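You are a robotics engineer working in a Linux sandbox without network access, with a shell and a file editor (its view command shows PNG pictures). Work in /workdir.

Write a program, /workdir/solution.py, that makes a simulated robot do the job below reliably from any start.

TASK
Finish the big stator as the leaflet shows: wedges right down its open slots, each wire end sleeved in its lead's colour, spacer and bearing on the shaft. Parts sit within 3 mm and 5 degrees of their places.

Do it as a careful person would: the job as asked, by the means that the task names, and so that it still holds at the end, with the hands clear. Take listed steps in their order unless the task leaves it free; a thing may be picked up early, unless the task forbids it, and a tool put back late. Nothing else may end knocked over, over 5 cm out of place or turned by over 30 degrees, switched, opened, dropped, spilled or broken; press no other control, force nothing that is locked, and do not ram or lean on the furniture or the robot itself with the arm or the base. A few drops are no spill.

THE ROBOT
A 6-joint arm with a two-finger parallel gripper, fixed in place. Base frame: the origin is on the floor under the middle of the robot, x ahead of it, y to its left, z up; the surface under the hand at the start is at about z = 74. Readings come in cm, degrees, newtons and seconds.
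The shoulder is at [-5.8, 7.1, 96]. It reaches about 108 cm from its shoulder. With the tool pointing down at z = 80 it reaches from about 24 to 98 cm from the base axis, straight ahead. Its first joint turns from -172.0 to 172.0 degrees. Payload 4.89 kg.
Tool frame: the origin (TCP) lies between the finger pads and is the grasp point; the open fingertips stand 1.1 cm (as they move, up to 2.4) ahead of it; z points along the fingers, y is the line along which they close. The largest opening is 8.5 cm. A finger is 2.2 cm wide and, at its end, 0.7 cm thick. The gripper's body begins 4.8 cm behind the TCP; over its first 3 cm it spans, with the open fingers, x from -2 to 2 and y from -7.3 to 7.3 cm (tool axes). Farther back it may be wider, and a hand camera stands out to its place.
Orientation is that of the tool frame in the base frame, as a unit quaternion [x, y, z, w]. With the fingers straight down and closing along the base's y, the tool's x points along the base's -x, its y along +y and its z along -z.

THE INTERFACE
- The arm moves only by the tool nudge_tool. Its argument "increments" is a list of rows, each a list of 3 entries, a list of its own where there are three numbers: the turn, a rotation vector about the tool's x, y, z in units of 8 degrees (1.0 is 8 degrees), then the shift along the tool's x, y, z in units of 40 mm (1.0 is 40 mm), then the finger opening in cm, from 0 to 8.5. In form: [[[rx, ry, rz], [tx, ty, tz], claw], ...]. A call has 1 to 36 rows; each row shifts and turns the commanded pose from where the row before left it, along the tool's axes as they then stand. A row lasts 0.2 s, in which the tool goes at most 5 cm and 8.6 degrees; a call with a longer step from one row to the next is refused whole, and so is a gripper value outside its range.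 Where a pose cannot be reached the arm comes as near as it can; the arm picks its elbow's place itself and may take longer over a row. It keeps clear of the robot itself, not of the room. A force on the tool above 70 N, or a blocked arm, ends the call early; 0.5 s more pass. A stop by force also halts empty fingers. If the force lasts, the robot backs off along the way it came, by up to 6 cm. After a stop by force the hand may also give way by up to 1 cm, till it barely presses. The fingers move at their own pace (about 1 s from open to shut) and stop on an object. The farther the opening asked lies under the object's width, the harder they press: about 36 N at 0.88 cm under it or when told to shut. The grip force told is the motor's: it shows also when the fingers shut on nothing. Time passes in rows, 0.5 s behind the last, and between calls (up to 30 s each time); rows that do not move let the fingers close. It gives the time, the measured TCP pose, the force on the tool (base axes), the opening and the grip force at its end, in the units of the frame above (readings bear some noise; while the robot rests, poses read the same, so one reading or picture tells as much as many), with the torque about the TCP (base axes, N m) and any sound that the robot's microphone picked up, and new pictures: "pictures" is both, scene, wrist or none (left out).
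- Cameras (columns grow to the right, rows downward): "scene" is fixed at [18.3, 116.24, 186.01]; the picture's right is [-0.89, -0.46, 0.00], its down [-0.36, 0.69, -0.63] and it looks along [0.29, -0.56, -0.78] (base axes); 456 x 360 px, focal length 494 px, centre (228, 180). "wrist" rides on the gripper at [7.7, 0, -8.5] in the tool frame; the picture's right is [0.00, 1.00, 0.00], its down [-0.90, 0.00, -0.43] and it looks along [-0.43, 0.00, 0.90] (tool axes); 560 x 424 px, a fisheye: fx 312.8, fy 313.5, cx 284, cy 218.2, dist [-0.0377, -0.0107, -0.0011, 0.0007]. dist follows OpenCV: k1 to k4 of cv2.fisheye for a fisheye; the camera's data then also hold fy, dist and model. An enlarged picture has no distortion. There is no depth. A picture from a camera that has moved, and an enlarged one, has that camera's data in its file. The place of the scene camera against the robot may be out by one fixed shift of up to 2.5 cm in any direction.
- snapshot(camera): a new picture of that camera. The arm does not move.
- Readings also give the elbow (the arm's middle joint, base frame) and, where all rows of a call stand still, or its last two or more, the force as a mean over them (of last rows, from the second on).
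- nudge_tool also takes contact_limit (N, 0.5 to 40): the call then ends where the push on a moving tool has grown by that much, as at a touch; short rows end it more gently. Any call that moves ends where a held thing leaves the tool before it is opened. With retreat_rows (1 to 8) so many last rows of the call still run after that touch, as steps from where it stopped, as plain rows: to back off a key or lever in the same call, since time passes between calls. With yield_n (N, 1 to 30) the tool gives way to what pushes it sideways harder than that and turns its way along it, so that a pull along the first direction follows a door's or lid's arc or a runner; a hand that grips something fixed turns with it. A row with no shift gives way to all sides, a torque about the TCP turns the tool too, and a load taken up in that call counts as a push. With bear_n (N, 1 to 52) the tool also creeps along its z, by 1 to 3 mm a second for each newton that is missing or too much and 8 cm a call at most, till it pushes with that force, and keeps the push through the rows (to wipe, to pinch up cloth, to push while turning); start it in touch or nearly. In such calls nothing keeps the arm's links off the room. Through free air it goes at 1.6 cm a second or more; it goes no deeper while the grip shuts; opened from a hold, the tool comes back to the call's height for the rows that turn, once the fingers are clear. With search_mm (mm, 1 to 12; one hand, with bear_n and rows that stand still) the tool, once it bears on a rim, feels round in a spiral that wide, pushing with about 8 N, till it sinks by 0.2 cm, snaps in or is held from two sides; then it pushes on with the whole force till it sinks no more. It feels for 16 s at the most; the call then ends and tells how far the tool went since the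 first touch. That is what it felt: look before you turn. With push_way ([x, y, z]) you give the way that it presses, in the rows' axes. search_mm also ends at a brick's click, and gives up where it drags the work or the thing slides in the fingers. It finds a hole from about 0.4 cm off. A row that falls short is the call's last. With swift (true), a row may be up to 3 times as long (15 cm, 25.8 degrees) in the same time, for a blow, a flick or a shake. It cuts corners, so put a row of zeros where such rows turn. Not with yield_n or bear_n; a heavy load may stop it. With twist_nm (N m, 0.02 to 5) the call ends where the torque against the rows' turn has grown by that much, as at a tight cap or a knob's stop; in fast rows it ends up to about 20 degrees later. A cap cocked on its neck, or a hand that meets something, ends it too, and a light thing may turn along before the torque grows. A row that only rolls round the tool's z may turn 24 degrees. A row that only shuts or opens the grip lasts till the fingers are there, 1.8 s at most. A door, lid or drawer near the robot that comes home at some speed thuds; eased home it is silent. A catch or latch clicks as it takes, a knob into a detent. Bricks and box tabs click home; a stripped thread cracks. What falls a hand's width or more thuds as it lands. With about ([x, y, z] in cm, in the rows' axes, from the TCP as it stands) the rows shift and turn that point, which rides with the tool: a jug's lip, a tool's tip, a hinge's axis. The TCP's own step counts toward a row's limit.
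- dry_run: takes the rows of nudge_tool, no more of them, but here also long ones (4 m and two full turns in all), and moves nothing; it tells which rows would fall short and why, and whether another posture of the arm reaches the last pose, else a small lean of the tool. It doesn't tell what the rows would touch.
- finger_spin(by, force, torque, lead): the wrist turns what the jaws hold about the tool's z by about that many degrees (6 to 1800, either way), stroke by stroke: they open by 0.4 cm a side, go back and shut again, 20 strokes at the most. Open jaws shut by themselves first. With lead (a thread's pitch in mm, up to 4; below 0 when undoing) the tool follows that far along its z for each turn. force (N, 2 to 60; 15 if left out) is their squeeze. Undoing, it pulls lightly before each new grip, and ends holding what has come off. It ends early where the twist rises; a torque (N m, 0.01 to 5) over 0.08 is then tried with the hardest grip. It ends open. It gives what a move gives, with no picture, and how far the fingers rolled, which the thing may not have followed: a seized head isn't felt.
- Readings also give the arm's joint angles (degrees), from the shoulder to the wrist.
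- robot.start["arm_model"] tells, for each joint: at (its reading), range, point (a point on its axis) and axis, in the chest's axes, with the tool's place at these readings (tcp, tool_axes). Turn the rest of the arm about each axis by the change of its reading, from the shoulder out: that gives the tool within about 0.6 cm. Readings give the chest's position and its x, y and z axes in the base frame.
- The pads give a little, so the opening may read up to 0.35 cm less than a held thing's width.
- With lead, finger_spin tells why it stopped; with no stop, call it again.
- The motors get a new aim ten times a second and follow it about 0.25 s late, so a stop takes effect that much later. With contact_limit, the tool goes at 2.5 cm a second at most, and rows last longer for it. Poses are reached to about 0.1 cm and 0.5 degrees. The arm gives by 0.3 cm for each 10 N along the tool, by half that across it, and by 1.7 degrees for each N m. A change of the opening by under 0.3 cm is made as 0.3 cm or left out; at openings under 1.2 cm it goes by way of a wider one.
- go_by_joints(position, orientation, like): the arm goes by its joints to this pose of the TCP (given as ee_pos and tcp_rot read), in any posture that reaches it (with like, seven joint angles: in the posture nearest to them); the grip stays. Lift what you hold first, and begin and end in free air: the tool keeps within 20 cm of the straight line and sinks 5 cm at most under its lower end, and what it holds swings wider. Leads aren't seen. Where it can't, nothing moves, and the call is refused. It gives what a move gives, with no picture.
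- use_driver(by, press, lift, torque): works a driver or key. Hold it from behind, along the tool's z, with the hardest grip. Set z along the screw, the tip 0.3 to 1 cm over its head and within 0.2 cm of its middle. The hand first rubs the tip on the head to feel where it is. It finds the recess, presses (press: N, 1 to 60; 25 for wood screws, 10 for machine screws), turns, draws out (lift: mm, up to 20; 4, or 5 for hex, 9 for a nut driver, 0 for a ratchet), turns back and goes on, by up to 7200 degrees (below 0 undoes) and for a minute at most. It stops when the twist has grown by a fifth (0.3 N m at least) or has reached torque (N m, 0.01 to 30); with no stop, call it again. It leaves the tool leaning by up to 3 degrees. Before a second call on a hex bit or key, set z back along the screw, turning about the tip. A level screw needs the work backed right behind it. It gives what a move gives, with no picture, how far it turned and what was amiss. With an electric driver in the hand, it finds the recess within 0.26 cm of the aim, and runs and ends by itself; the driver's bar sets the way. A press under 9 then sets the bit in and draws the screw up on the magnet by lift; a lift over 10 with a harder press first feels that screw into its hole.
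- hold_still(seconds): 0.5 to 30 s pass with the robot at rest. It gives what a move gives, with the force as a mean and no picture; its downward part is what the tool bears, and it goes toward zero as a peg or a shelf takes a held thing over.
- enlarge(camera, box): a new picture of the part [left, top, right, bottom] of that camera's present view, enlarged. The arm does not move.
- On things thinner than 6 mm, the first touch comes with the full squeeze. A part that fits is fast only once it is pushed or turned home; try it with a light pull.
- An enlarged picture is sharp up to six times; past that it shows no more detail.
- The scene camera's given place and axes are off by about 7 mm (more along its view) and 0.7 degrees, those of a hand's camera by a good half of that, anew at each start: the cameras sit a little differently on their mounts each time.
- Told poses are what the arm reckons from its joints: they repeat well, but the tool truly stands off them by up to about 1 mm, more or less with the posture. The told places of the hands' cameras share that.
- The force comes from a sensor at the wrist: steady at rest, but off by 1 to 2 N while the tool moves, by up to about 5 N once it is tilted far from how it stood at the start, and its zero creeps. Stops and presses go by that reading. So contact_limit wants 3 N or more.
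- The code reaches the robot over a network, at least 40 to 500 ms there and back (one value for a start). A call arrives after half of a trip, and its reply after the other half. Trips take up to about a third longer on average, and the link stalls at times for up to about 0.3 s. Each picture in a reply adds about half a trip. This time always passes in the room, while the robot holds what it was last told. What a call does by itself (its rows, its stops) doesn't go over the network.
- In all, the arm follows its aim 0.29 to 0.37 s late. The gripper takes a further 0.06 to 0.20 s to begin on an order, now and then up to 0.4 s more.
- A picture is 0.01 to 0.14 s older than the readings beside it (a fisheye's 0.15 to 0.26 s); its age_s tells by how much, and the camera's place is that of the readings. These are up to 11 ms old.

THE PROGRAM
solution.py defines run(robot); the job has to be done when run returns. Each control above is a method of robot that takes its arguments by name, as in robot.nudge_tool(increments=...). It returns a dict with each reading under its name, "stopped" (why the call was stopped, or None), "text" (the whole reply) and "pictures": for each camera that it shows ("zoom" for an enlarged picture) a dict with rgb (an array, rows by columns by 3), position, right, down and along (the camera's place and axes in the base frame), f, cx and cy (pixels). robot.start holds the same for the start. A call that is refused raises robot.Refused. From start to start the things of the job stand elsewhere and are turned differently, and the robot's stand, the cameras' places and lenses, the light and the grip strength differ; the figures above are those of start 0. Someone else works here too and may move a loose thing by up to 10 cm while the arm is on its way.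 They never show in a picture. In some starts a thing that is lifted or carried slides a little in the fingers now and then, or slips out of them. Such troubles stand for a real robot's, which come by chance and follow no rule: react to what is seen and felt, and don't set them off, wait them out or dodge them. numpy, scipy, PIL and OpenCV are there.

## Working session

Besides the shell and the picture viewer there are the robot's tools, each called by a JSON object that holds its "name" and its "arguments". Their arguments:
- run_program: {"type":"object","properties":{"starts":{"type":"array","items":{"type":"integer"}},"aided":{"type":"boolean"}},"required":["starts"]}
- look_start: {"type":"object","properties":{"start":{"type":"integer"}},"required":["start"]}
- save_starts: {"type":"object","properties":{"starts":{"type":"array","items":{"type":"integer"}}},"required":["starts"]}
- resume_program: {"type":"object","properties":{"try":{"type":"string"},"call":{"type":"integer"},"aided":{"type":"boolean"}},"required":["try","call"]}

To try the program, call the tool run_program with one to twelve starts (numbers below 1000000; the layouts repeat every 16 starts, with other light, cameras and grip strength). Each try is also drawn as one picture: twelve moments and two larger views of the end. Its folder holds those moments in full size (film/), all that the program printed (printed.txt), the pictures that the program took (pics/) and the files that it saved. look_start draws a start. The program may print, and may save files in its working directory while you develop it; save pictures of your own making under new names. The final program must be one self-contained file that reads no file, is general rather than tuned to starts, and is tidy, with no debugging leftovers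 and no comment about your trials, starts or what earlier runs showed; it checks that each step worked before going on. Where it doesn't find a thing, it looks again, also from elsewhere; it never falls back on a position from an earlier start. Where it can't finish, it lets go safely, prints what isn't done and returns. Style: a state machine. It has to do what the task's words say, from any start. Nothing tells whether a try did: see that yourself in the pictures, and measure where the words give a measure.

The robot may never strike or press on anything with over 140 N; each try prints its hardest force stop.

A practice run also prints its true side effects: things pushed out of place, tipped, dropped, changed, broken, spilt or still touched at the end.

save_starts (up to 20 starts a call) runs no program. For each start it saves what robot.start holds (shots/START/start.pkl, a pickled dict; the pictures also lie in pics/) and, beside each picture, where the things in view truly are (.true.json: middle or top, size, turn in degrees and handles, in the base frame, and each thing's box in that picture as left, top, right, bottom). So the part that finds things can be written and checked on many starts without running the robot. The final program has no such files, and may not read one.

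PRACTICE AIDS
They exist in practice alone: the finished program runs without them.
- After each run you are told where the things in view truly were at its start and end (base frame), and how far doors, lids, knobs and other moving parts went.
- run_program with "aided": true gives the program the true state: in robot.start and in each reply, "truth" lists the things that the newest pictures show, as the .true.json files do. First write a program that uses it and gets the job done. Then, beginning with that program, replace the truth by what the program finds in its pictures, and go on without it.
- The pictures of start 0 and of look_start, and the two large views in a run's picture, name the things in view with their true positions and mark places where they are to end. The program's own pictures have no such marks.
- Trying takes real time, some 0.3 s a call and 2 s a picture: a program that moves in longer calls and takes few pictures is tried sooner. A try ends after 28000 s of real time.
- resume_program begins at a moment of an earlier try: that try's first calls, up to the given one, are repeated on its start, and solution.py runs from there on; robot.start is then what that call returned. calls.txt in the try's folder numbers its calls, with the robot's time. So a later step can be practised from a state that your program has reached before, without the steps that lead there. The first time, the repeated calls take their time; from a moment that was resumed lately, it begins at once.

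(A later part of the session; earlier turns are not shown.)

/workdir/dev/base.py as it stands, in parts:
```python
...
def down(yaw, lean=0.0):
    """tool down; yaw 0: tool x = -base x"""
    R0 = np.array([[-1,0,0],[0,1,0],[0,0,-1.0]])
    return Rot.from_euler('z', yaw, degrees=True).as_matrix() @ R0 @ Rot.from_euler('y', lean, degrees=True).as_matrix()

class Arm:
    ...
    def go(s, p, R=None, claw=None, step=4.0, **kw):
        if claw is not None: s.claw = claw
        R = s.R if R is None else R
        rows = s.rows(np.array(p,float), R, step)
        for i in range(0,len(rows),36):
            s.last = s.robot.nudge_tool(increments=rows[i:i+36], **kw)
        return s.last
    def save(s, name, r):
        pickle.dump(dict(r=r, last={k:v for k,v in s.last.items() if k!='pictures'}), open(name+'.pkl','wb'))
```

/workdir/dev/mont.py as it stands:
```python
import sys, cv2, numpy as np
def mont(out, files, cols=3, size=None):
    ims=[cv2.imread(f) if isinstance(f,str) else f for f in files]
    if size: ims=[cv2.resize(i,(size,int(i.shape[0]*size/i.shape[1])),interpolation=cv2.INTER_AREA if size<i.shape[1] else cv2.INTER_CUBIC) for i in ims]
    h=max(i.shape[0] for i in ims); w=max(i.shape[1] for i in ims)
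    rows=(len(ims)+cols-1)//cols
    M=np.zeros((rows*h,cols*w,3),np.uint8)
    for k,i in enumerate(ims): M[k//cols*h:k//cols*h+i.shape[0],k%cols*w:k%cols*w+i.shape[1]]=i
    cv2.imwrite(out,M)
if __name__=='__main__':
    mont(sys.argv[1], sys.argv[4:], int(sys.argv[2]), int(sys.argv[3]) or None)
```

View /workdir/m.png

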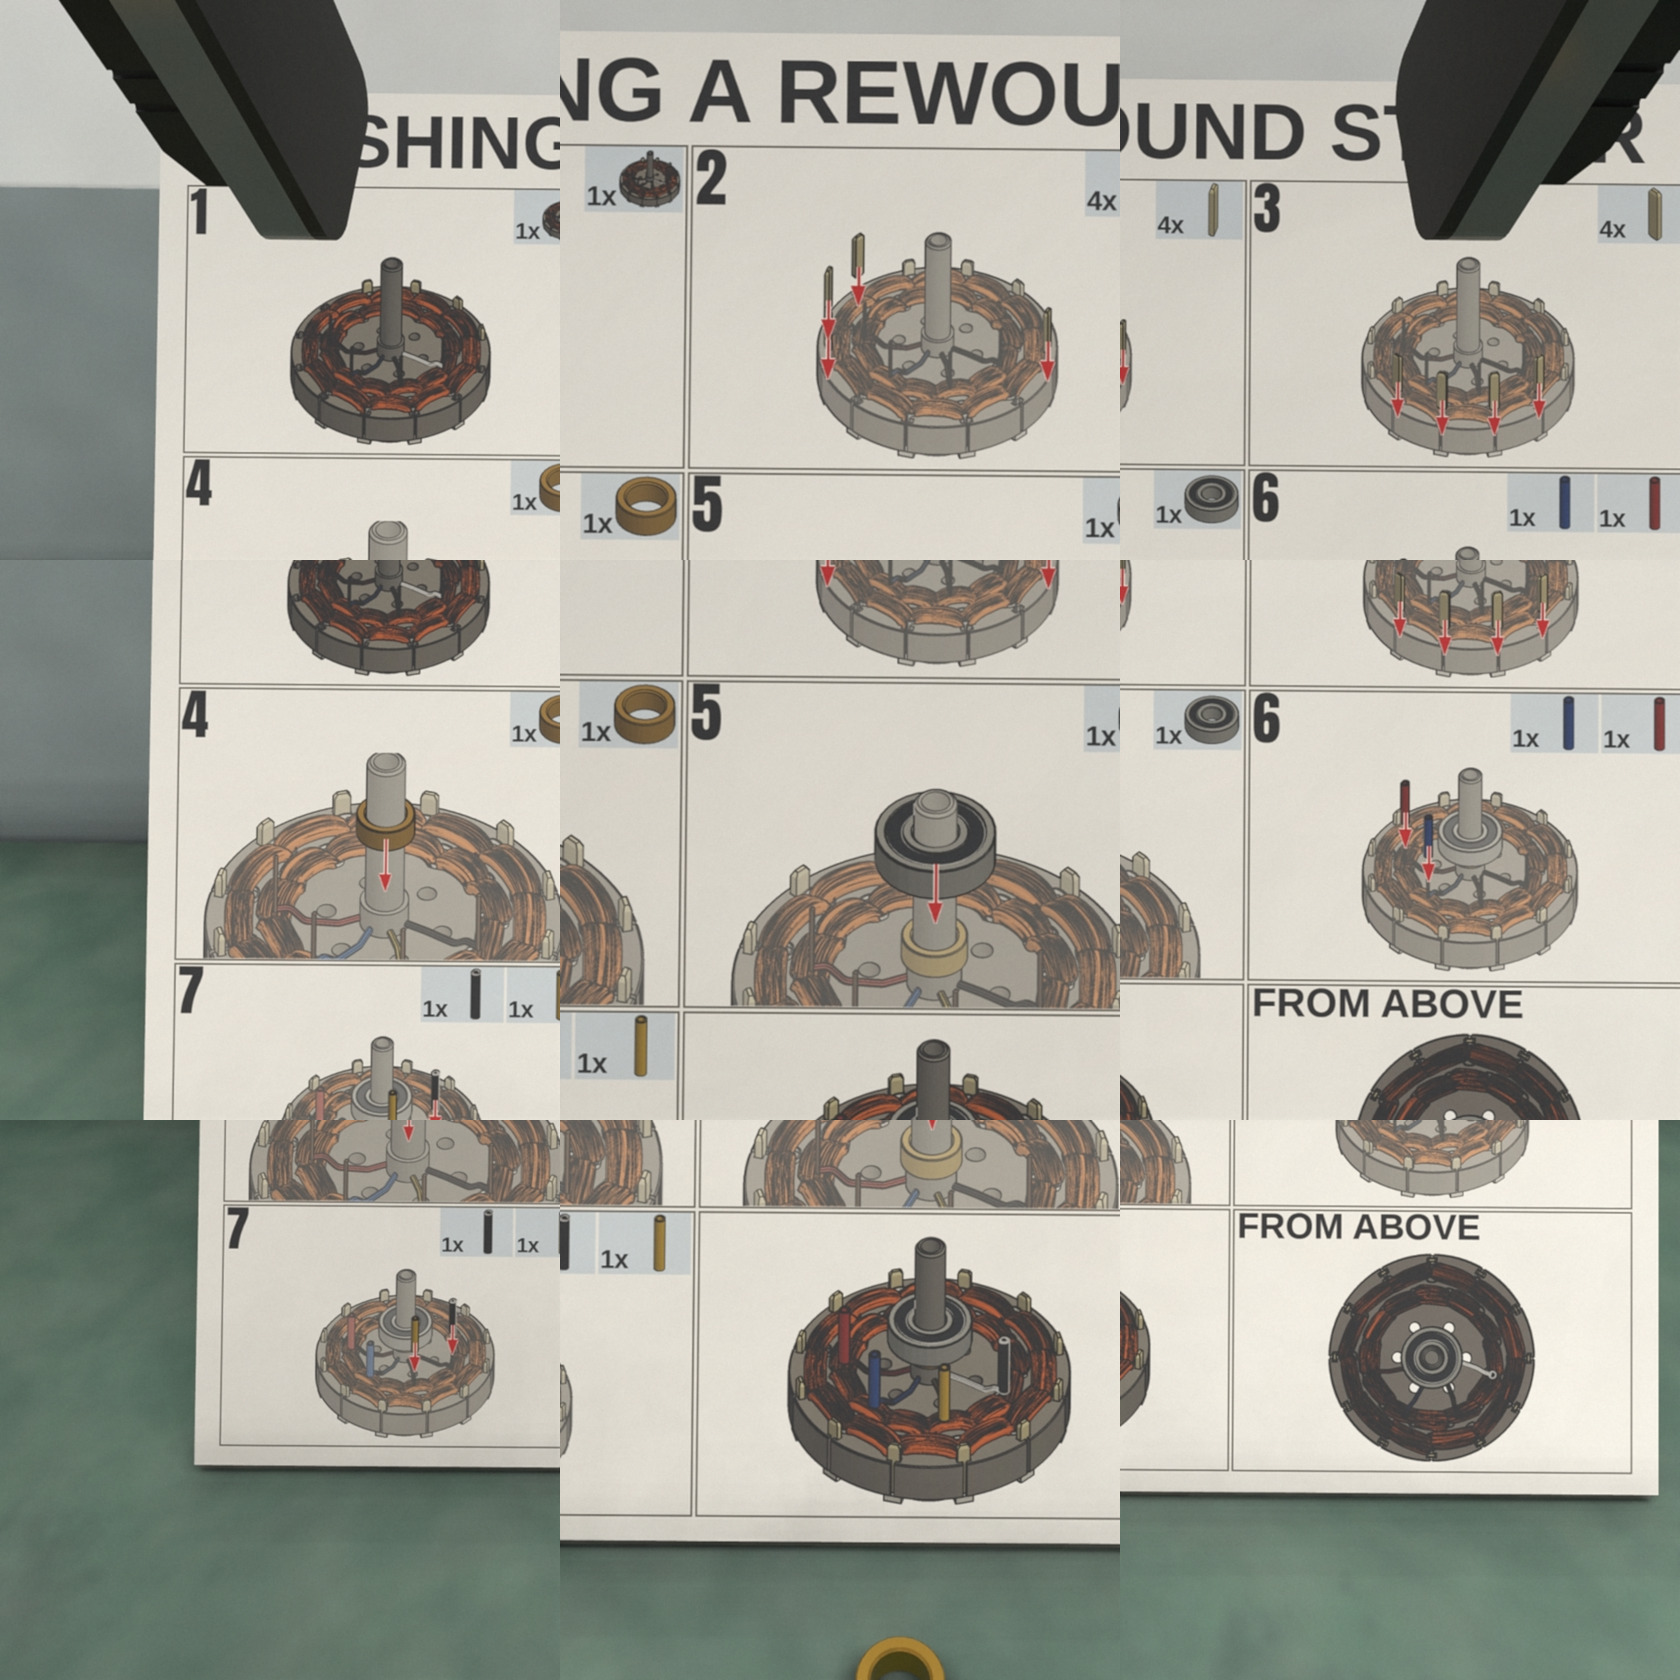

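View /workdir/m2.png

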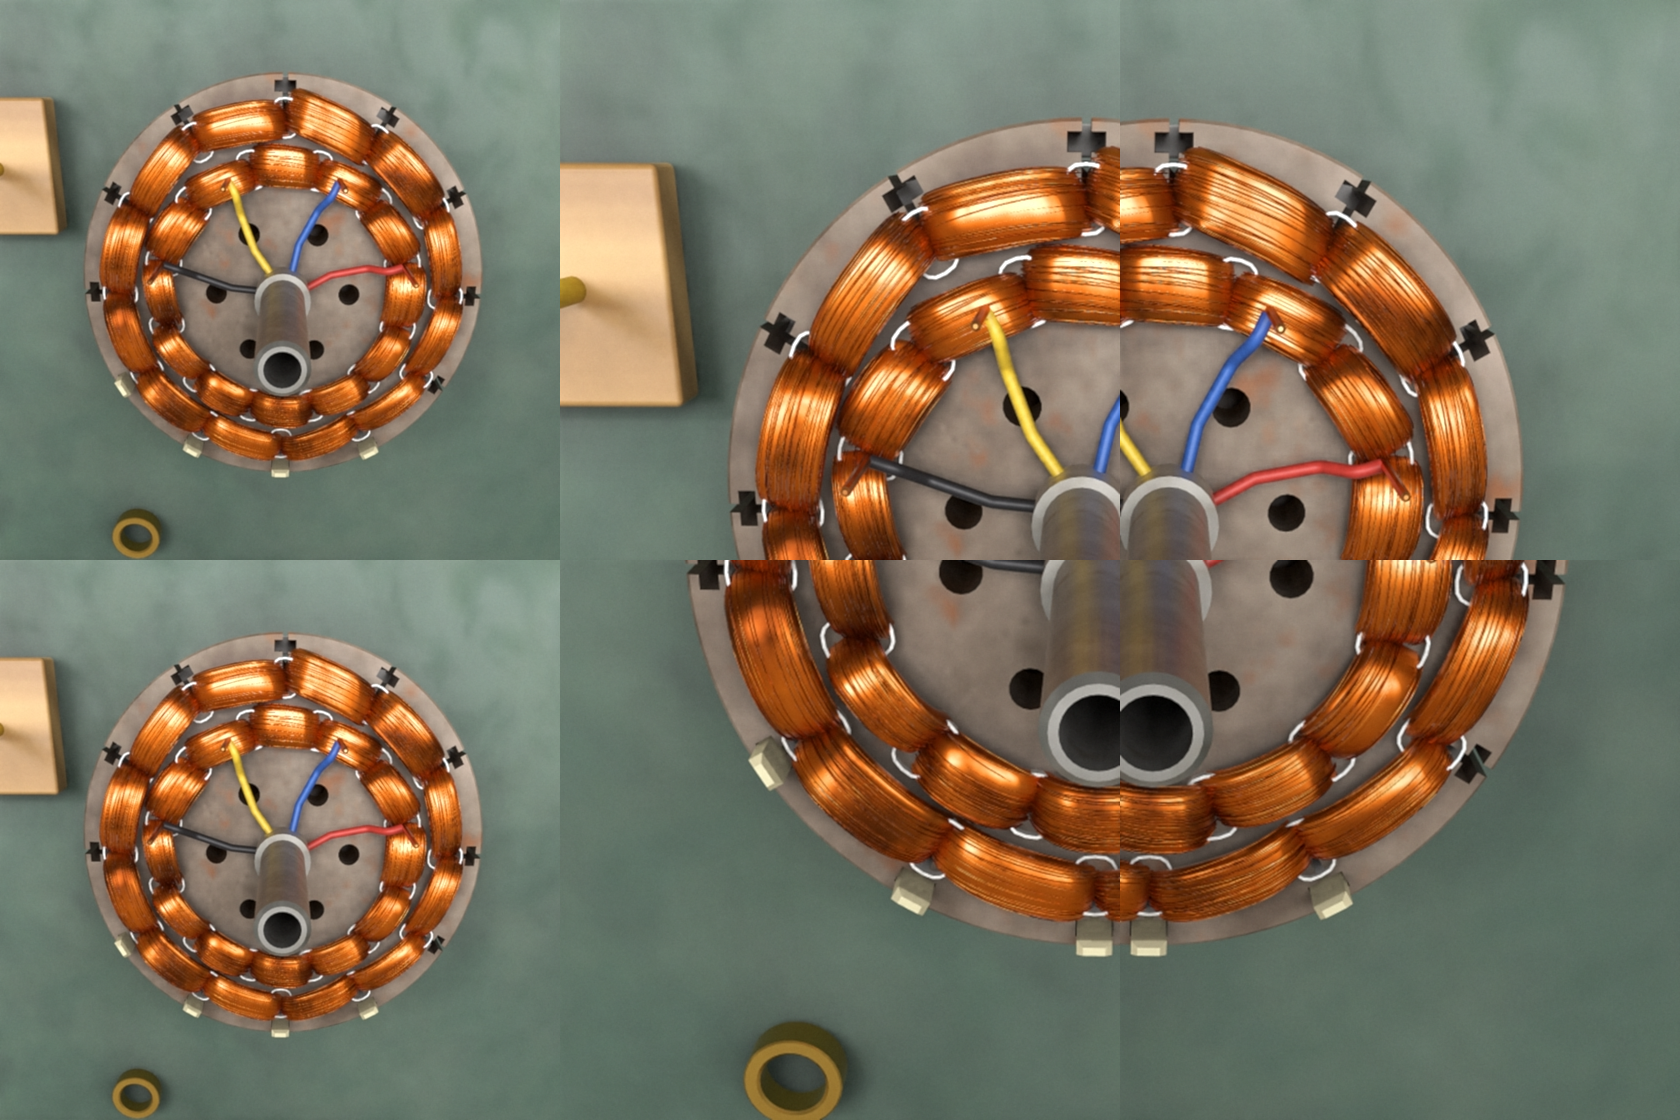

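```bash
cd /workdir && cat >> dev/base.py <<'EOF'

def project(P, X):
    X = np.atleast_2d(np.asarray(X,float)) - np.asarray(P['position'])
    c = np.stack([X@np.asarray(P['right']), X@np.asarray(P['down']), X@np.asarray(P['along'])],-1)
    if P.get('model')=='fisheye':
        r = np.hypot(c[:,0],c[:,1]); th = np.arctan2(r,c[:,2]); k=P['dist']
        d = th*(1+k[0]*th**2+k[1]*th**4+k[2]*th**6+k[3]*th**8)/np.maximum(r,1e-9)
        return np.stack([P['cx']+P['f']*d*c[:,0], P['cy']+P['fy']*d*c[:,1]],-1)
    return np.stack([P['cx']+P['f']*c[:,0]/c[:,2], P['cy']+P['f']*c[:,1]/c[:,2]],-1)
def wrist_now(a):
    P = dict(a.robot.start['pictures']['wrist']); R=a.R
    P['position']=a.p+R@np.array([7.7,0,-8.4]); P['right']=R@np.array([0,1,0.]); P['down']=R@np.array([-.903,0,-.43]); P['along']=R@np.array([-.43,0,.903])
    return P
def zoom_at(a, X, rad, name=None):
    P = wrist_now(a); u = project(P,X)[0]; h = max(46, 312.8*rad/np.linalg.norm(np.asarray(X)-P['position']))
    box=[int(max(0,u[0]-h)),int(max(0,u[1]-h)),int(min(560,u[0]+h)),int(min(424,u[1]+h))]
    r = a.robot.enlarge(camera='wrist', box=box)
    Z = r['pictures']['zoom']
    if name: cv2.imwrite(name+'.png', Z['rgb'][:,:,::-1]); a.save(name, Z)
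    return Z
def aim(X, dist, yaw, lean):
    """tool pose such that the camera looks at X from dist"""
    R = down(yaw, lean); al = R@np.array([-.43,0,.903])
    return np.asarray(X,float)-al*dist-R@np.array([7.7,0,-8.4]), R
EOF
cat > dev/e3.py <<'EOF'
def run(robot):
    a = Arm(robot)
    S = np.array([64.5,46.5,82.])
    a.go([55,42,112], down(0,0))
    k=0
    for yaw,lean,d in [(0,25,27),(0,0,27),(0,-25,27),(60,-25,27),(60,0,27),(120,0,27),(60,25,27),(-60,0,27),(-60,-25,27),(-120,0,27),(0,0,35)]:
        p,R = aim(S,d,yaw,lean)
        r=a.go(p,R); robot.hold_still(seconds=0.5)
        print(k,p.round(2),r['ee_pos'],'reach' in r['text'])
        zoom_at(a,S,8,f'v{k}'); k+=1
    a.go([55,46,100], down(0,0))
    for X in ([56.2,67.5,76],[61,29.7,77],[69.8,28.7,75],[77.8,39.5,75]):
        for lean in (15,-20):
            p,R = aim(X,22,0,lean); a.go(p+[0,0,12],R); a.go(p,R); robot.hold_still(seconds=0.5)
            zoom_at(a,X,3.5,f'v{k}'); k+=1
            a.go(p+[0,0,12],R)
EOF
cat dev/base.py dev/e3.py > solution.py
```

```text
(no output)
```

{"name": "run_program", "arguments": {"starts": [0]}}

```text
start 0: the program ran to its end; ended at 120 s after 75 calls; force stops 0; side effects: none; picture: runs/004_start0/film.png
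truly, at the start (base frame, cm): red sleeve middle [60.9, 31.6, 77.3], turned -90.0 degrees; yellow sleeve middle [60.9, 35.4, 77.3], turned -90.0 degrees; brass spacer middle [77.8, 39.5, 74.5], turned 85.0 degrees; sealed bearing middle [69.8, 28.7, 74.6], turned 85.0 degrees
truly, at the end (base frame, cm): slot wedge middle [58.5, 62.0, 76.2], turned -93.0 degrees; slot wedge middle [53.7, 65.9, 76.2], turned -93.0 degrees; slot wedge middle [53.5, 62.3, 76.2], turned -93.0 degrees; slot wedge middle [59.1, 72.8, 76.2], turned -93.0 degrees; slot wedge middle [58.9, 69.2, 76.2], turned -93.0 degrees; slot wedge middle [58.7, 65.6, 76.2], turned -93.0 degrees; red sleeve middle [60.9, 31.6, 77.3], turned -90.0 degrees; blue sleeve middle [61.0, 24.0, 77.3], turned -90.0 degrees; yellow sleeve middle [60.9, 35.4, 77.3], turned -90.0 degrees; black sleeve middle [61.0, 27.8, 77.3], turned -90.0 degrees; brass spacer middle [77.8, 39.5, 74.5], turned 85.0 degrees; sealed bearing middle [69.8, 28.7, 74.6], turned 85.0 degrees; big unfinished stator middle [64.5, 46.5, 82.1], turned -90.0 degrees; stator leaflet middle [91.6, 38.7, 87.3], turned -90.0 degrees; sleeve peg block middle [61.0, 29.7, 75.5], turned -90.0 degrees; slotted wedge block middle [56.3, 67.5, 74.8], turned -93.0 degrees
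0 [67.71 46.5  98.14] [67.76, 46.53, 98.05] False
1 [60.59 46.5  97.98] [60.57, 46.52, 98.05] False
2 [54.2  46.5  94.83] [54.15, 46.47, 94.89] False
3 [59.35 37.58 94.83] [59.4, 37.58, 94.77] False
4 [62.54 43.11 97.98] [62.51, 43.1, 97.93] False
5 [66.46 43.11 97.98] [66.47, 43.19, 98.04] False
6 [66.11 49.28 98.14] [66.06, 49.2, 98.15] False
7 [62.54 49.89 97.98] [62.66, 49.89, 97.97] False
8 [59.35 55.42 94.83] [59.34, 55.44, 94.78] False
9 [66.46 49.89 97.98] [66.38, 49.96, 98.1] False
10 [ 57.15  46.5  105.2 ] [57.18, 46.53, 105.14] False
```

```bash
cd /workdir; D=runs/004_start0; python3 dev/mont.py m.png 3 0 $D/v{0,1,2,3,5,8}.png;  python3 dev/mont.py m2.png 4 480 $D/v{11,13,15,17,12,14,16,18}.png
```

```text
(no output)
```

View /workdir/m.png

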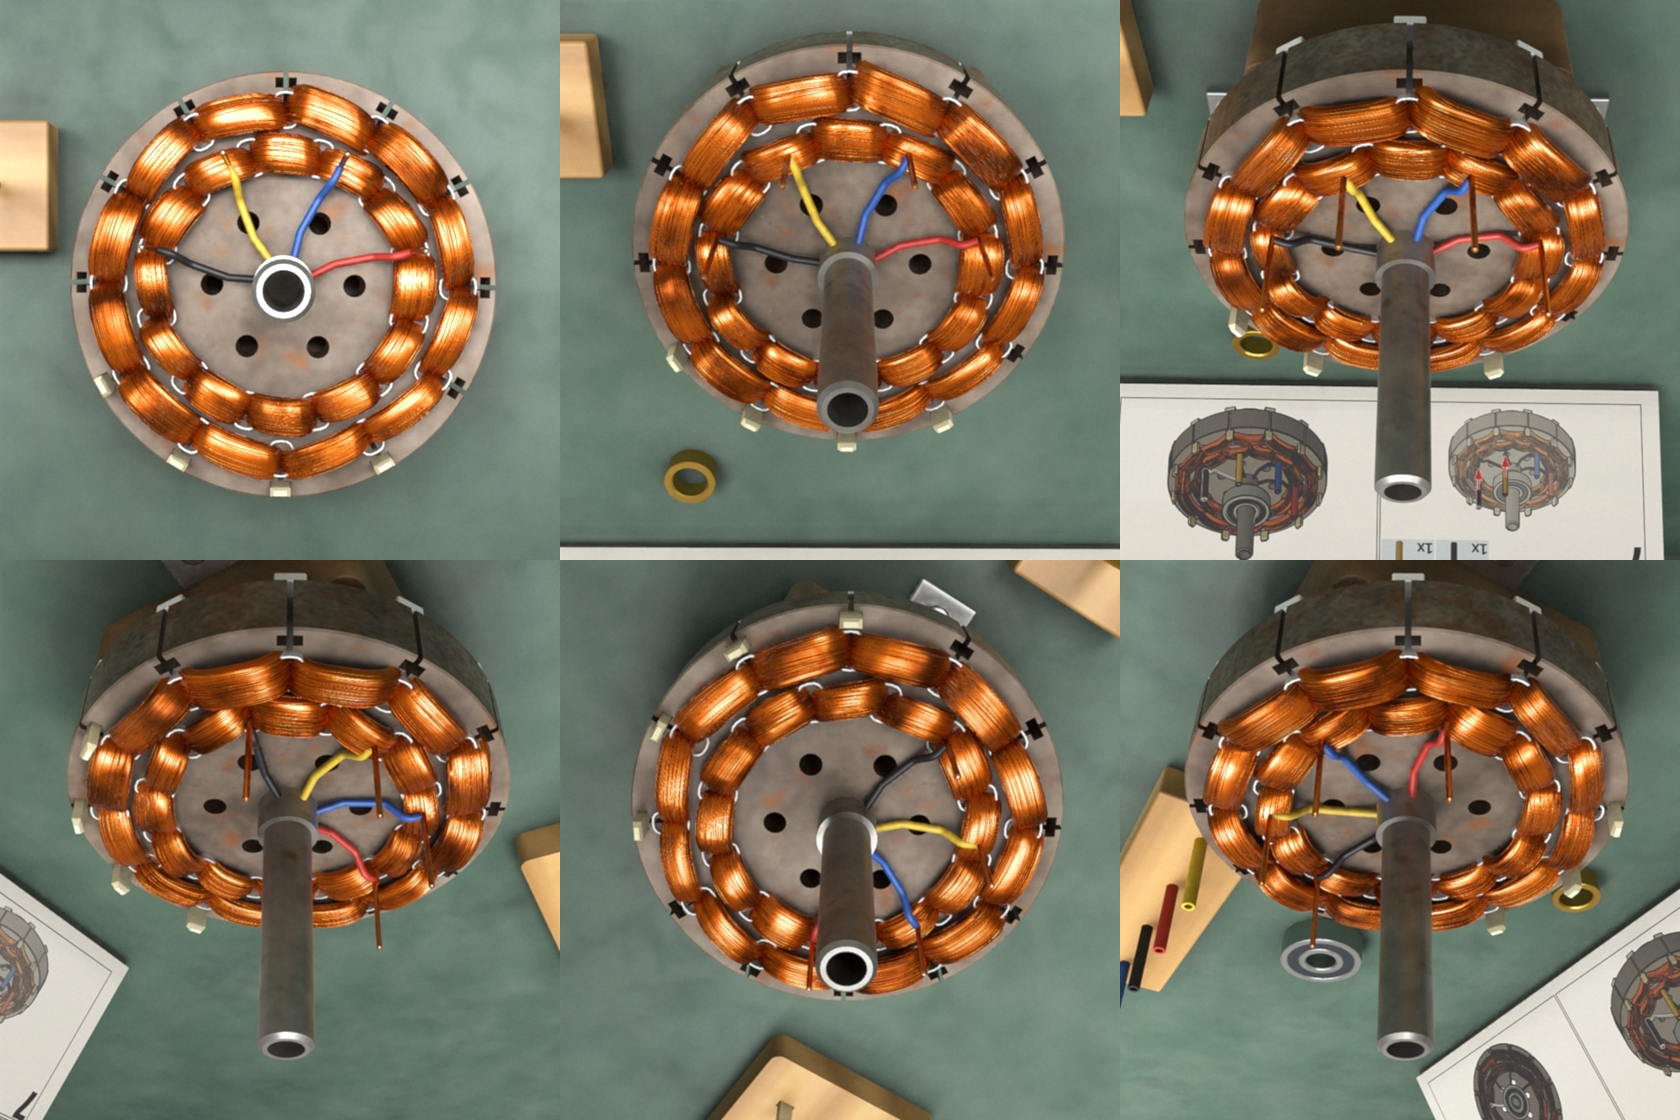

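View /workdir/m2.png

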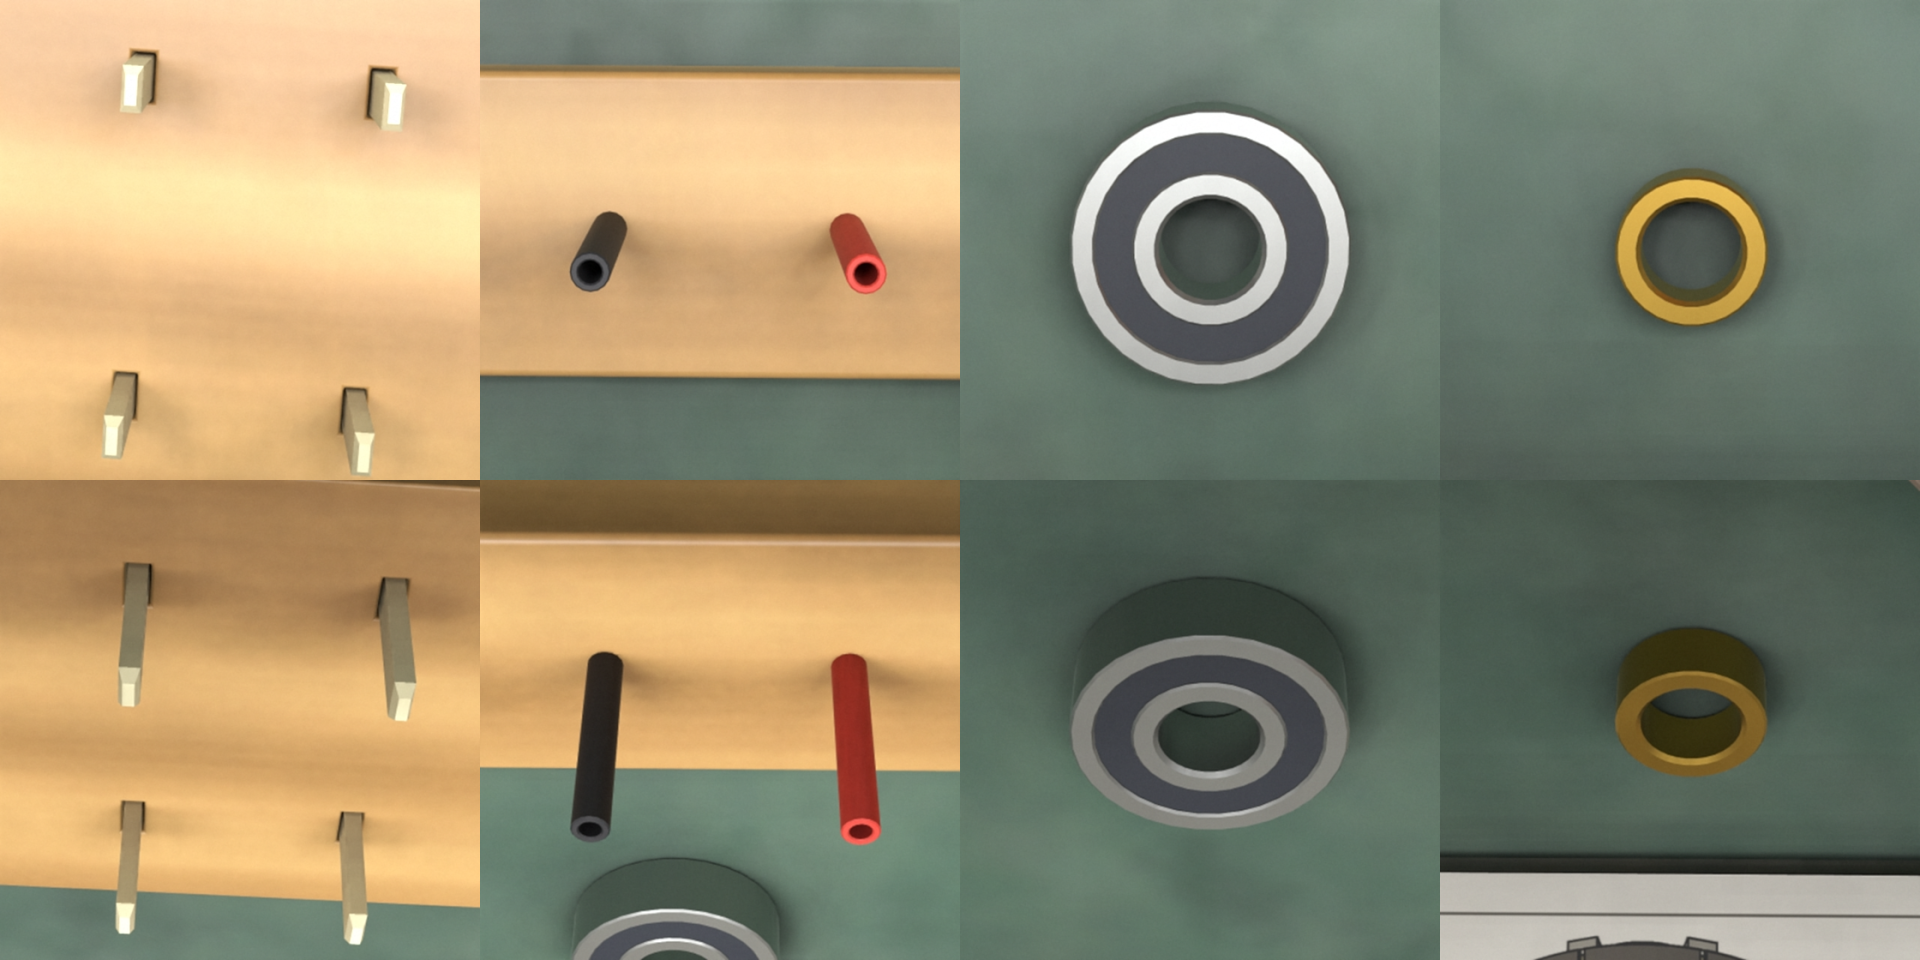

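```bash
cd /workdir; cat > dev/ba0.py <<'EOF'
import sys; sys.path.insert(0,'dev')
from base import *
from scipy.optimize import least_squares
D='runs/004_start0'
V=[pickle.load(open(f'{D}/v{k}.pkl','rb')) for k in range(19)]
for v in V[:11]:
    R=Rot.from_quat(v['last']['tcp_rot']).as_matrix(); Z=v['r']
    print((R.T@(Z['position']-v['last']['ee_pos'])).round(3), (R.T@Z['along']).round(4),(R.T@Z['right']).round(4), Z['f'],Z['cx'],Z['cy'])
# manual points
obs={'shaft':{0:(283,292),1:(286,409),2:(283,490),3:(286,488),5:(286,410),8:(286,488)},
 'slotN':{0:(286,82),1:(290,57),2:(290,84)},
 'slotW':{0:(82,283),1:(82,262),2:(75,246)},
 'hole':{0:(212,285),1:(215,264),2:(213,247)},
 'blue':{0:(345,157),1:(354,186),2:(356,250),3:(431,326),8:(197,250)},
 'red':{1:(429,274),2:(429,315),3:(379,387),8:(329,240)},
 'black':{1:(149,272),2:(144,312),3:(246,238),8:(193,385)},
 'yellow':{1:(223,185),2:(219,249),3:(379,256),8:(146,322)},
 'wedgeS':{0:(280,493),1:(286,447)},
 'tabN':{1:(290,33),2:(290,20)},
}
for n,o in obs.items():
    f=lambda X: np.concatenate([project(V[k]['r'],X)[0]-u for k,u in o.items()])
    s=least_squares(f,[64,46,82]); print(n,s.x.round(2),s.fun.round(1))
EOF
python3 dev/ba0.py
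```

```text
[ 7.636 -0.009 -8.485] [-0.4314  0.0022  0.9022] [ 0.0012  1.     -0.0018] 877.7 279.8 286.9
[ 7.617  0.013 -8.355] [-4.310e-01 -6.000e-04  9.024e-01] [2.e-04 1.e+00 8.e-04] 884.6 284.8 280.6
[ 7.633  0.036 -8.318] [-4.290e-01 -6.000e-04  9.033e-01] [6.e-04 1.e+00 9.e-04] 883.9 281.4 281.9
[ 7.686 -0.046 -8.349] [-0.4306 -0.002   0.9025] [-0.0012  1.      0.0016] 877.7 279.8 283.5
[ 7.638 -0.09  -8.36 ] [-0.4319  0.0013  0.9019] [ 5.0e-04  1.0e+00 -1.2e-03] 877.7 279.8 274.1
[ 7.722 -0.09  -8.368] [-4.308e-01 -1.000e-04  9.024e-01] [8.e-04 1.e+00 5.e-04] 882.7 278.2 285.1
[ 7.625 -0.108 -8.329] [-0.427   0.0023  0.9042] [ 0.0026  1.0001 -0.0013] 877.7 279.8 283.5
[ 7.66   0.089 -8.385] [-4.299e-01  1.000e-04  9.030e-01] [ 3.e-04  1.e+00 -0.e+00] 877.7 279.8 283.5
[ 7.698  0.083 -8.377] [-4.312e-01 -2.000e-04  9.023e-01] [-1.0000e-04  1.0001e+00  2.0000e-04] 883.3 281.5 275.6
[ 7.703  0.114 -8.379] [-4.294e-01  2.000e-04  9.031e-01] [-9.e-04  1.e+00 -5.e-04] 886.4 279.8 285.3
[ 7.563e+00  8.000e-03 -8.355e+00] [-4.294e-01 -8.000e-04  9.032e-01] [-6.e-04  1.e+00  6.e-04] 1176.9 285.9 282.7
shaft [64.61 46.58 88.88] [-1.6 -7.5  0.3 -1.5 -0.5  1.4 -2.8  2.5 -7.7 -2.  -1.8 -1.6]
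slotN [58.15 46.73 80.54] [-0.  -0.9 -0.5  1.4  0.5 -0.7]
slotW [64.66 40.04 80.4 ] [-2.4 -0.7  0.2  0.8  2.2 -0.6]
hole [64.74 44.33 80.37] [-0.2  0.   0.6 -0.1 -0.5  0.1]
blue [60.9  48.45 83.85] [ 1.7 -4.5  0.5  0.5 -0.5 -0.9 -6.   1.3 -0.9 -0.8]
red [63.51 50.65 83.98] [ 1.6  2.  -1.9 -0.5 -2.5  3.2 -3.5 -3.2]
black [63.48 42.66 83.86] [-3.1  2.5  0.3 -3.2 -1.2  4.5 -2.4 -3.7]
yellow [60.85 44.92 83.88] [ 0.1  0.5  0.8 -1.3 -4.4  3.  -4.7 -2.1]
wedgeS [71.31 46.58 81.24] [ 0.2  0.  -0.2  0. ]
tabN [57.84 46.74 78.16] [-0.8  0.   0.7  0. ]
```

```bash
cd /workdir; cat > dev/edge.py <<'EOF'
import sys; sys.path.insert(0,'dev')
from base import *
from scipy.optimize import least_squares
from scipy import ndimage as ndi
def circle(c,r,n=48,a0=0,a1=360):
    a=np.radians(np.linspace(a0,a1,n,endpoint=False)); d=np.stack([np.cos(a),np.sin(a),0*a],1)
    return np.asarray(c)+r*d, d
def find_edges(img,P,X,N,w,sign=1):
    u=project(P,X); T=np.cross([0,0,1.],N); t=project(P,X+.01*T)-u; t/=np.linalg.norm(t,axis=1)[:,None]
    n=np.stack([t[:,1],-t[:,0]],1); n*=np.sign(np.sum(n*(project(P,X+.01*N)-u),1))[:,None]
    s=np.arange(-w-1,w+1.01,.5)
    q=u[:,None]+s[None,:,None]*n[:,None]
    prof=sum(ndi.map_coordinates(img,[(q+k*t[:,None])[...,1]-.5,(q+k*t[:,None])[...,0]-.5],order=1,mode='nearest') for k in(-1,0,1))/3
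    g=ndi.gaussian_filter1d(prof,1.5,axis=1,order=1)*2*sign
    g=np.abs(g) if sign==2 else g
    i=np.argmax(g[:,2:-2],1)+2; r=np.arange(len(i)); a,b,c=g[r,i-1],g[r,i],g[r,i+1]
    off=s[i]+.5*np.clip(.5*(a-c)/np.minimum(a-2*b+c,-1e-9),-1,1)
    ok=(b>=a)&(b>=c)&(u>3).all(1)&(u<img.shape[0]-3).all(1)
    return u+off[:,None]*n,n,b*ok
def corrected(P,m):
    A=np.stack([P['right'],P['down'],P['along']],1); U,_,Vt=np.linalg.svd(A); A=U@Vt
    B=A@Rot.from_rotvec(np.radians(m[3:6])).as_matrix()
    Q=dict(P); Q.update(position=P['position']+A@m[:3],right=B[:,0],down=B[:,1],along=B[:,2]); 
    if len(m)>6: Q['f']=P['f']*(1+m[6]/100)
    return Q
EOF
cat > dev/ba1.py <<'EOF'
from edge import *
D='runs/004_start0'
V=[pickle.load(open(f'{D}/v{k}.pkl','rb'))['r'] for k in range(11)]
G=[cv2.cvtColor(v['rgb'],cv2.COLOR_RGB2GRAY).astype(float) for v in V]
C=[(v['rgb'][...,0].astype(float)-v['rgb'][...,1]) for v in V]
names='cx cy yaw z rh rhole rcore zs rbore r0 r1 hw'.split()
g0=np.array([64.5,46.5,0,80.4,2.2,.35,7.0,88.9,.5,6.35,6.7,.33])
def model(g):
    cx,cy,yaw,z,rh,rhole,rcore,zs,rbore,r0,r1,hw=g
    out=[]
    for k in range(6):
        a=np.radians(yaw+30+60*k); out.append(circle([cx+rh*np.cos(a),cy+rh*np.sin(a),z],rhole,16)+('g',))
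    out.append(circle([cx,cy,zs],rbore,40)+('g',))
    out.append(circle([cx,cy,z],rcore,120)+('c',))
    for k in range(2,10):
        a=np.radians(yaw+30*k); e=np.array([np.cos(a),np.sin(a),0]); t=np.array([-e[1],e[0],0]); c=np.array([cx,cy,z])
        X=[];N=[]
        for s in(-1,1):
            for f in(.3,.5,.7): X.append(c+e*(r0+f*(r1-r0))+t*s*hw);N.append(t*s)
            for f in(.6,.75): X.append(c+e*r1+t*s*hw*f);N.append(e);X.append(c+e*r0+t*s*hw*f);N.append(-e)
        out.append((np.array(X),np.array(N),'g'))
    return np.vstack([o[0] for o in out]),np.vstack([o[1] for o in out]),np.concatenate([[o[2]=='c']*len(o[0]) for o in out])
g=g0.copy(); m=np.zeros(7); g[:2]=64.6,46.6
pv=np.zeros((11,6))
def measure(w):
    X,N,isc=model(g); M=[]
    for k,v in enumerate(V):
        P=corrected(corrected(v,m),pv[k])
        u,n,s=find_edges(G[k],P,X,N,w); u2,n2,s2=find_edges(C[k],P,X,N,w,-1)
        u[isc]=u2[isc]; s[isc]=s2[isc]*4*((N[isc]@(P['position']-X[isc]).T).diagonal()<-1)
        M.append((u,n,s>8))
    return M
def res(g,m,pv,M):
    X,N,_=model(g)
    return [((project(corrected(corrected(v,m),pv[k]),X)-M[k][0])*M[k][1]).sum(1)[M[k][2]] for k,v in enumerate(V)]
for w in(12,8,5,4,3):
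    M=measure(w)
    s=least_squares(lambda x:np.concatenate(res(x[:12],np.r_[x[12:],0],pv,M)),np.r_[g,m[:6]],loss='cauchy',f_scale=w/5); g,m=s.x[:12],np.r_[s.x[12:],0]
    print(w,dict(zip(names,g.round(3).tolist())),m.round(3),np.median(abs(s.fun)))
for w in(3,2,2):
    M=measure(w)
    s=least_squares(lambda x:np.concatenate(res(x[:12],x[12:19],np.c_[x[19:].reshape(-1,3),np.zeros((11,3))],M)+[x[19:]*20]),np.r_[g,m,pv[:,:3].ravel()],loss='cauchy',f_scale=.5); g,m=s.x[:12],s.x[12:19]; pv[:,:3]=s.x[19:].reshape(-1,3)
    print(w,dict(zip(names,g.round(3).tolist())),m.round(3),np.median(abs(s.fun)))
print(pv[:,:3].round(3))
ims=[]
for k in(0,1,2,5):
    im=cv2.resize(V[k]['rgb'][:,:,::-1],None,fx=1.5,fy=1.5,interpolation=cv2.INTER_CUBIC); u=project(corrected(corrected(V[k],m),pv[k]),model(g)[0])
    for p,ok in zip(u,M[k][2]): cv2.circle(im,tuple((p*1.5*16-8).astype(int)),14,(0,255,0) if ok else (255,0,255),-1,shift=4)
    ims.append(im)
from mont import mont; mont('m.png',ims,2)
EOF
python3 dev/ba1.py
```

```text
12 {'cx': 64.593, 'cy': 46.478, 'yaw': -0.106, 'z': 80.425, 'rh': 2.337, 'rhole': 0.325, 'rcore': 6.974, 'zs': 88.815, 'rbore': 0.475, 'r0': 6.416, 'r1': 6.764, 'hw': 0.329} [-0.094 -0.276 -0.231 -0.297 -0.177 -0.539  0.   ] 0.7921536068350035
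8 {'cx': 64.588, 'cy': 46.474, 'yaw': -0.079, 'z': 80.429, 'rh': 2.337, 'rhole': 0.357, 'rcore': 6.974, 'zs': 88.81, 'rbore': 0.486, 'r0': 6.44, 'r1': 6.765, 'hw': 0.338} [-0.091 -0.281 -0.225 -0.297 -0.19  -0.558  0.   ] 0.32349128939058286
5 {'cx': 64.588, 'cy': 46.474, 'yaw': -0.07, 'z': 80.426, 'rh': 2.338, 'rhole': 0.359, 'rcore': 6.98, 'zs': 88.814, 'rbore': 0.486, 'r0': 6.451, 'r1': 6.769, 'hw': 0.338} [-0.092 -0.284 -0.244 -0.302 -0.187 -0.567  0.   ] 0.2911122449278738
4 {'cx': 64.589, 'cy': 46.474, 'yaw': -0.068, 'z': 80.426, 'rh': 2.338, 'rhole': 0.359, 'rcore': 6.98, 'zs': 88.814, 'rbore': 0.486, 'r0': 6.452, 'r1': 6.769, 'hw': 0.338} [-0.093 -0.285 -0.245 -0.303 -0.186 -0.568  0.   ] 0.282356352649446
3 {'cx': 64.589, 'cy': 46.474, 'yaw': -0.063, 'z': 80.425, 'rh': 2.338, 'rhole': 0.36, 'rcore': 6.982, 'zs': 88.814, 'rbore': 0.486, 'r0': 6.453, 'r1': 6.77, 'hw': 0.338} [-0.093 -0.285 -0.247 -0.304 -0.184 -0.572  0.   ] 0.27583535877393717
3 {'cx': 64.59, 'cy': 46.48, 'yaw': -0.067, 'z': 80.441, 'rh': 2.359, 'rhole': 0.364, 'rcore': 7.046, 'zs': 88.901, 'rbore': 0.489, 'r0': 6.511, 'r1': 6.832, 'hw': 0.341} [-0.083 -0.254 -0.28  -0.268 -0.204 -0.567 -0.874] 0.1037110469839821
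2 {'cx': 64.59, 'cy': 46.48, 'yaw': -0.069, 'z': 80.441, 'rh': 2.359, 'rhole': 0.364, 'rcore': 7.045, 'zs': 88.9, 'rbore': 0.489, 'r0': 6.511, 'r1': 6.831, 'hw': 0.341} [-0.083 -0.254 -0.276 -0.269 -0.205 -0.566 -0.874] 0.09776645871606218
2 {'cx': 64.59, 'cy': 46.48, 'yaw': -0.069, 'z': 80.441, 'rh': 2.359, 'rhole': 0.364, 'rcore': 7.045, 'zs': 88.9, 'rbore': 0.489, 'r0': 6.511, 'r1': 6.831, 'hw': 0.341} [-0.083 -0.254 -0.276 -0.269 -0.205 -0.566 -0.874] 0.09758762563951101
[[ 0.003 -0.02   0.025]
 [-0.007  0.016  0.016]
 [-0.001  0.005 -0.011]
 [-0.005  0.024 -0.022]
 [-0.003 -0.006 -0.009]
 [-0.002  0.004 -0.011]
 [ 0.007 -0.003  0.017]
 [-0.011  0.008 -0.005]
 [ 0.008 -0.016 -0.001]
 [ 0.002 -0.027  0.011]
 [ 0.008  0.004  0.   ]]
```

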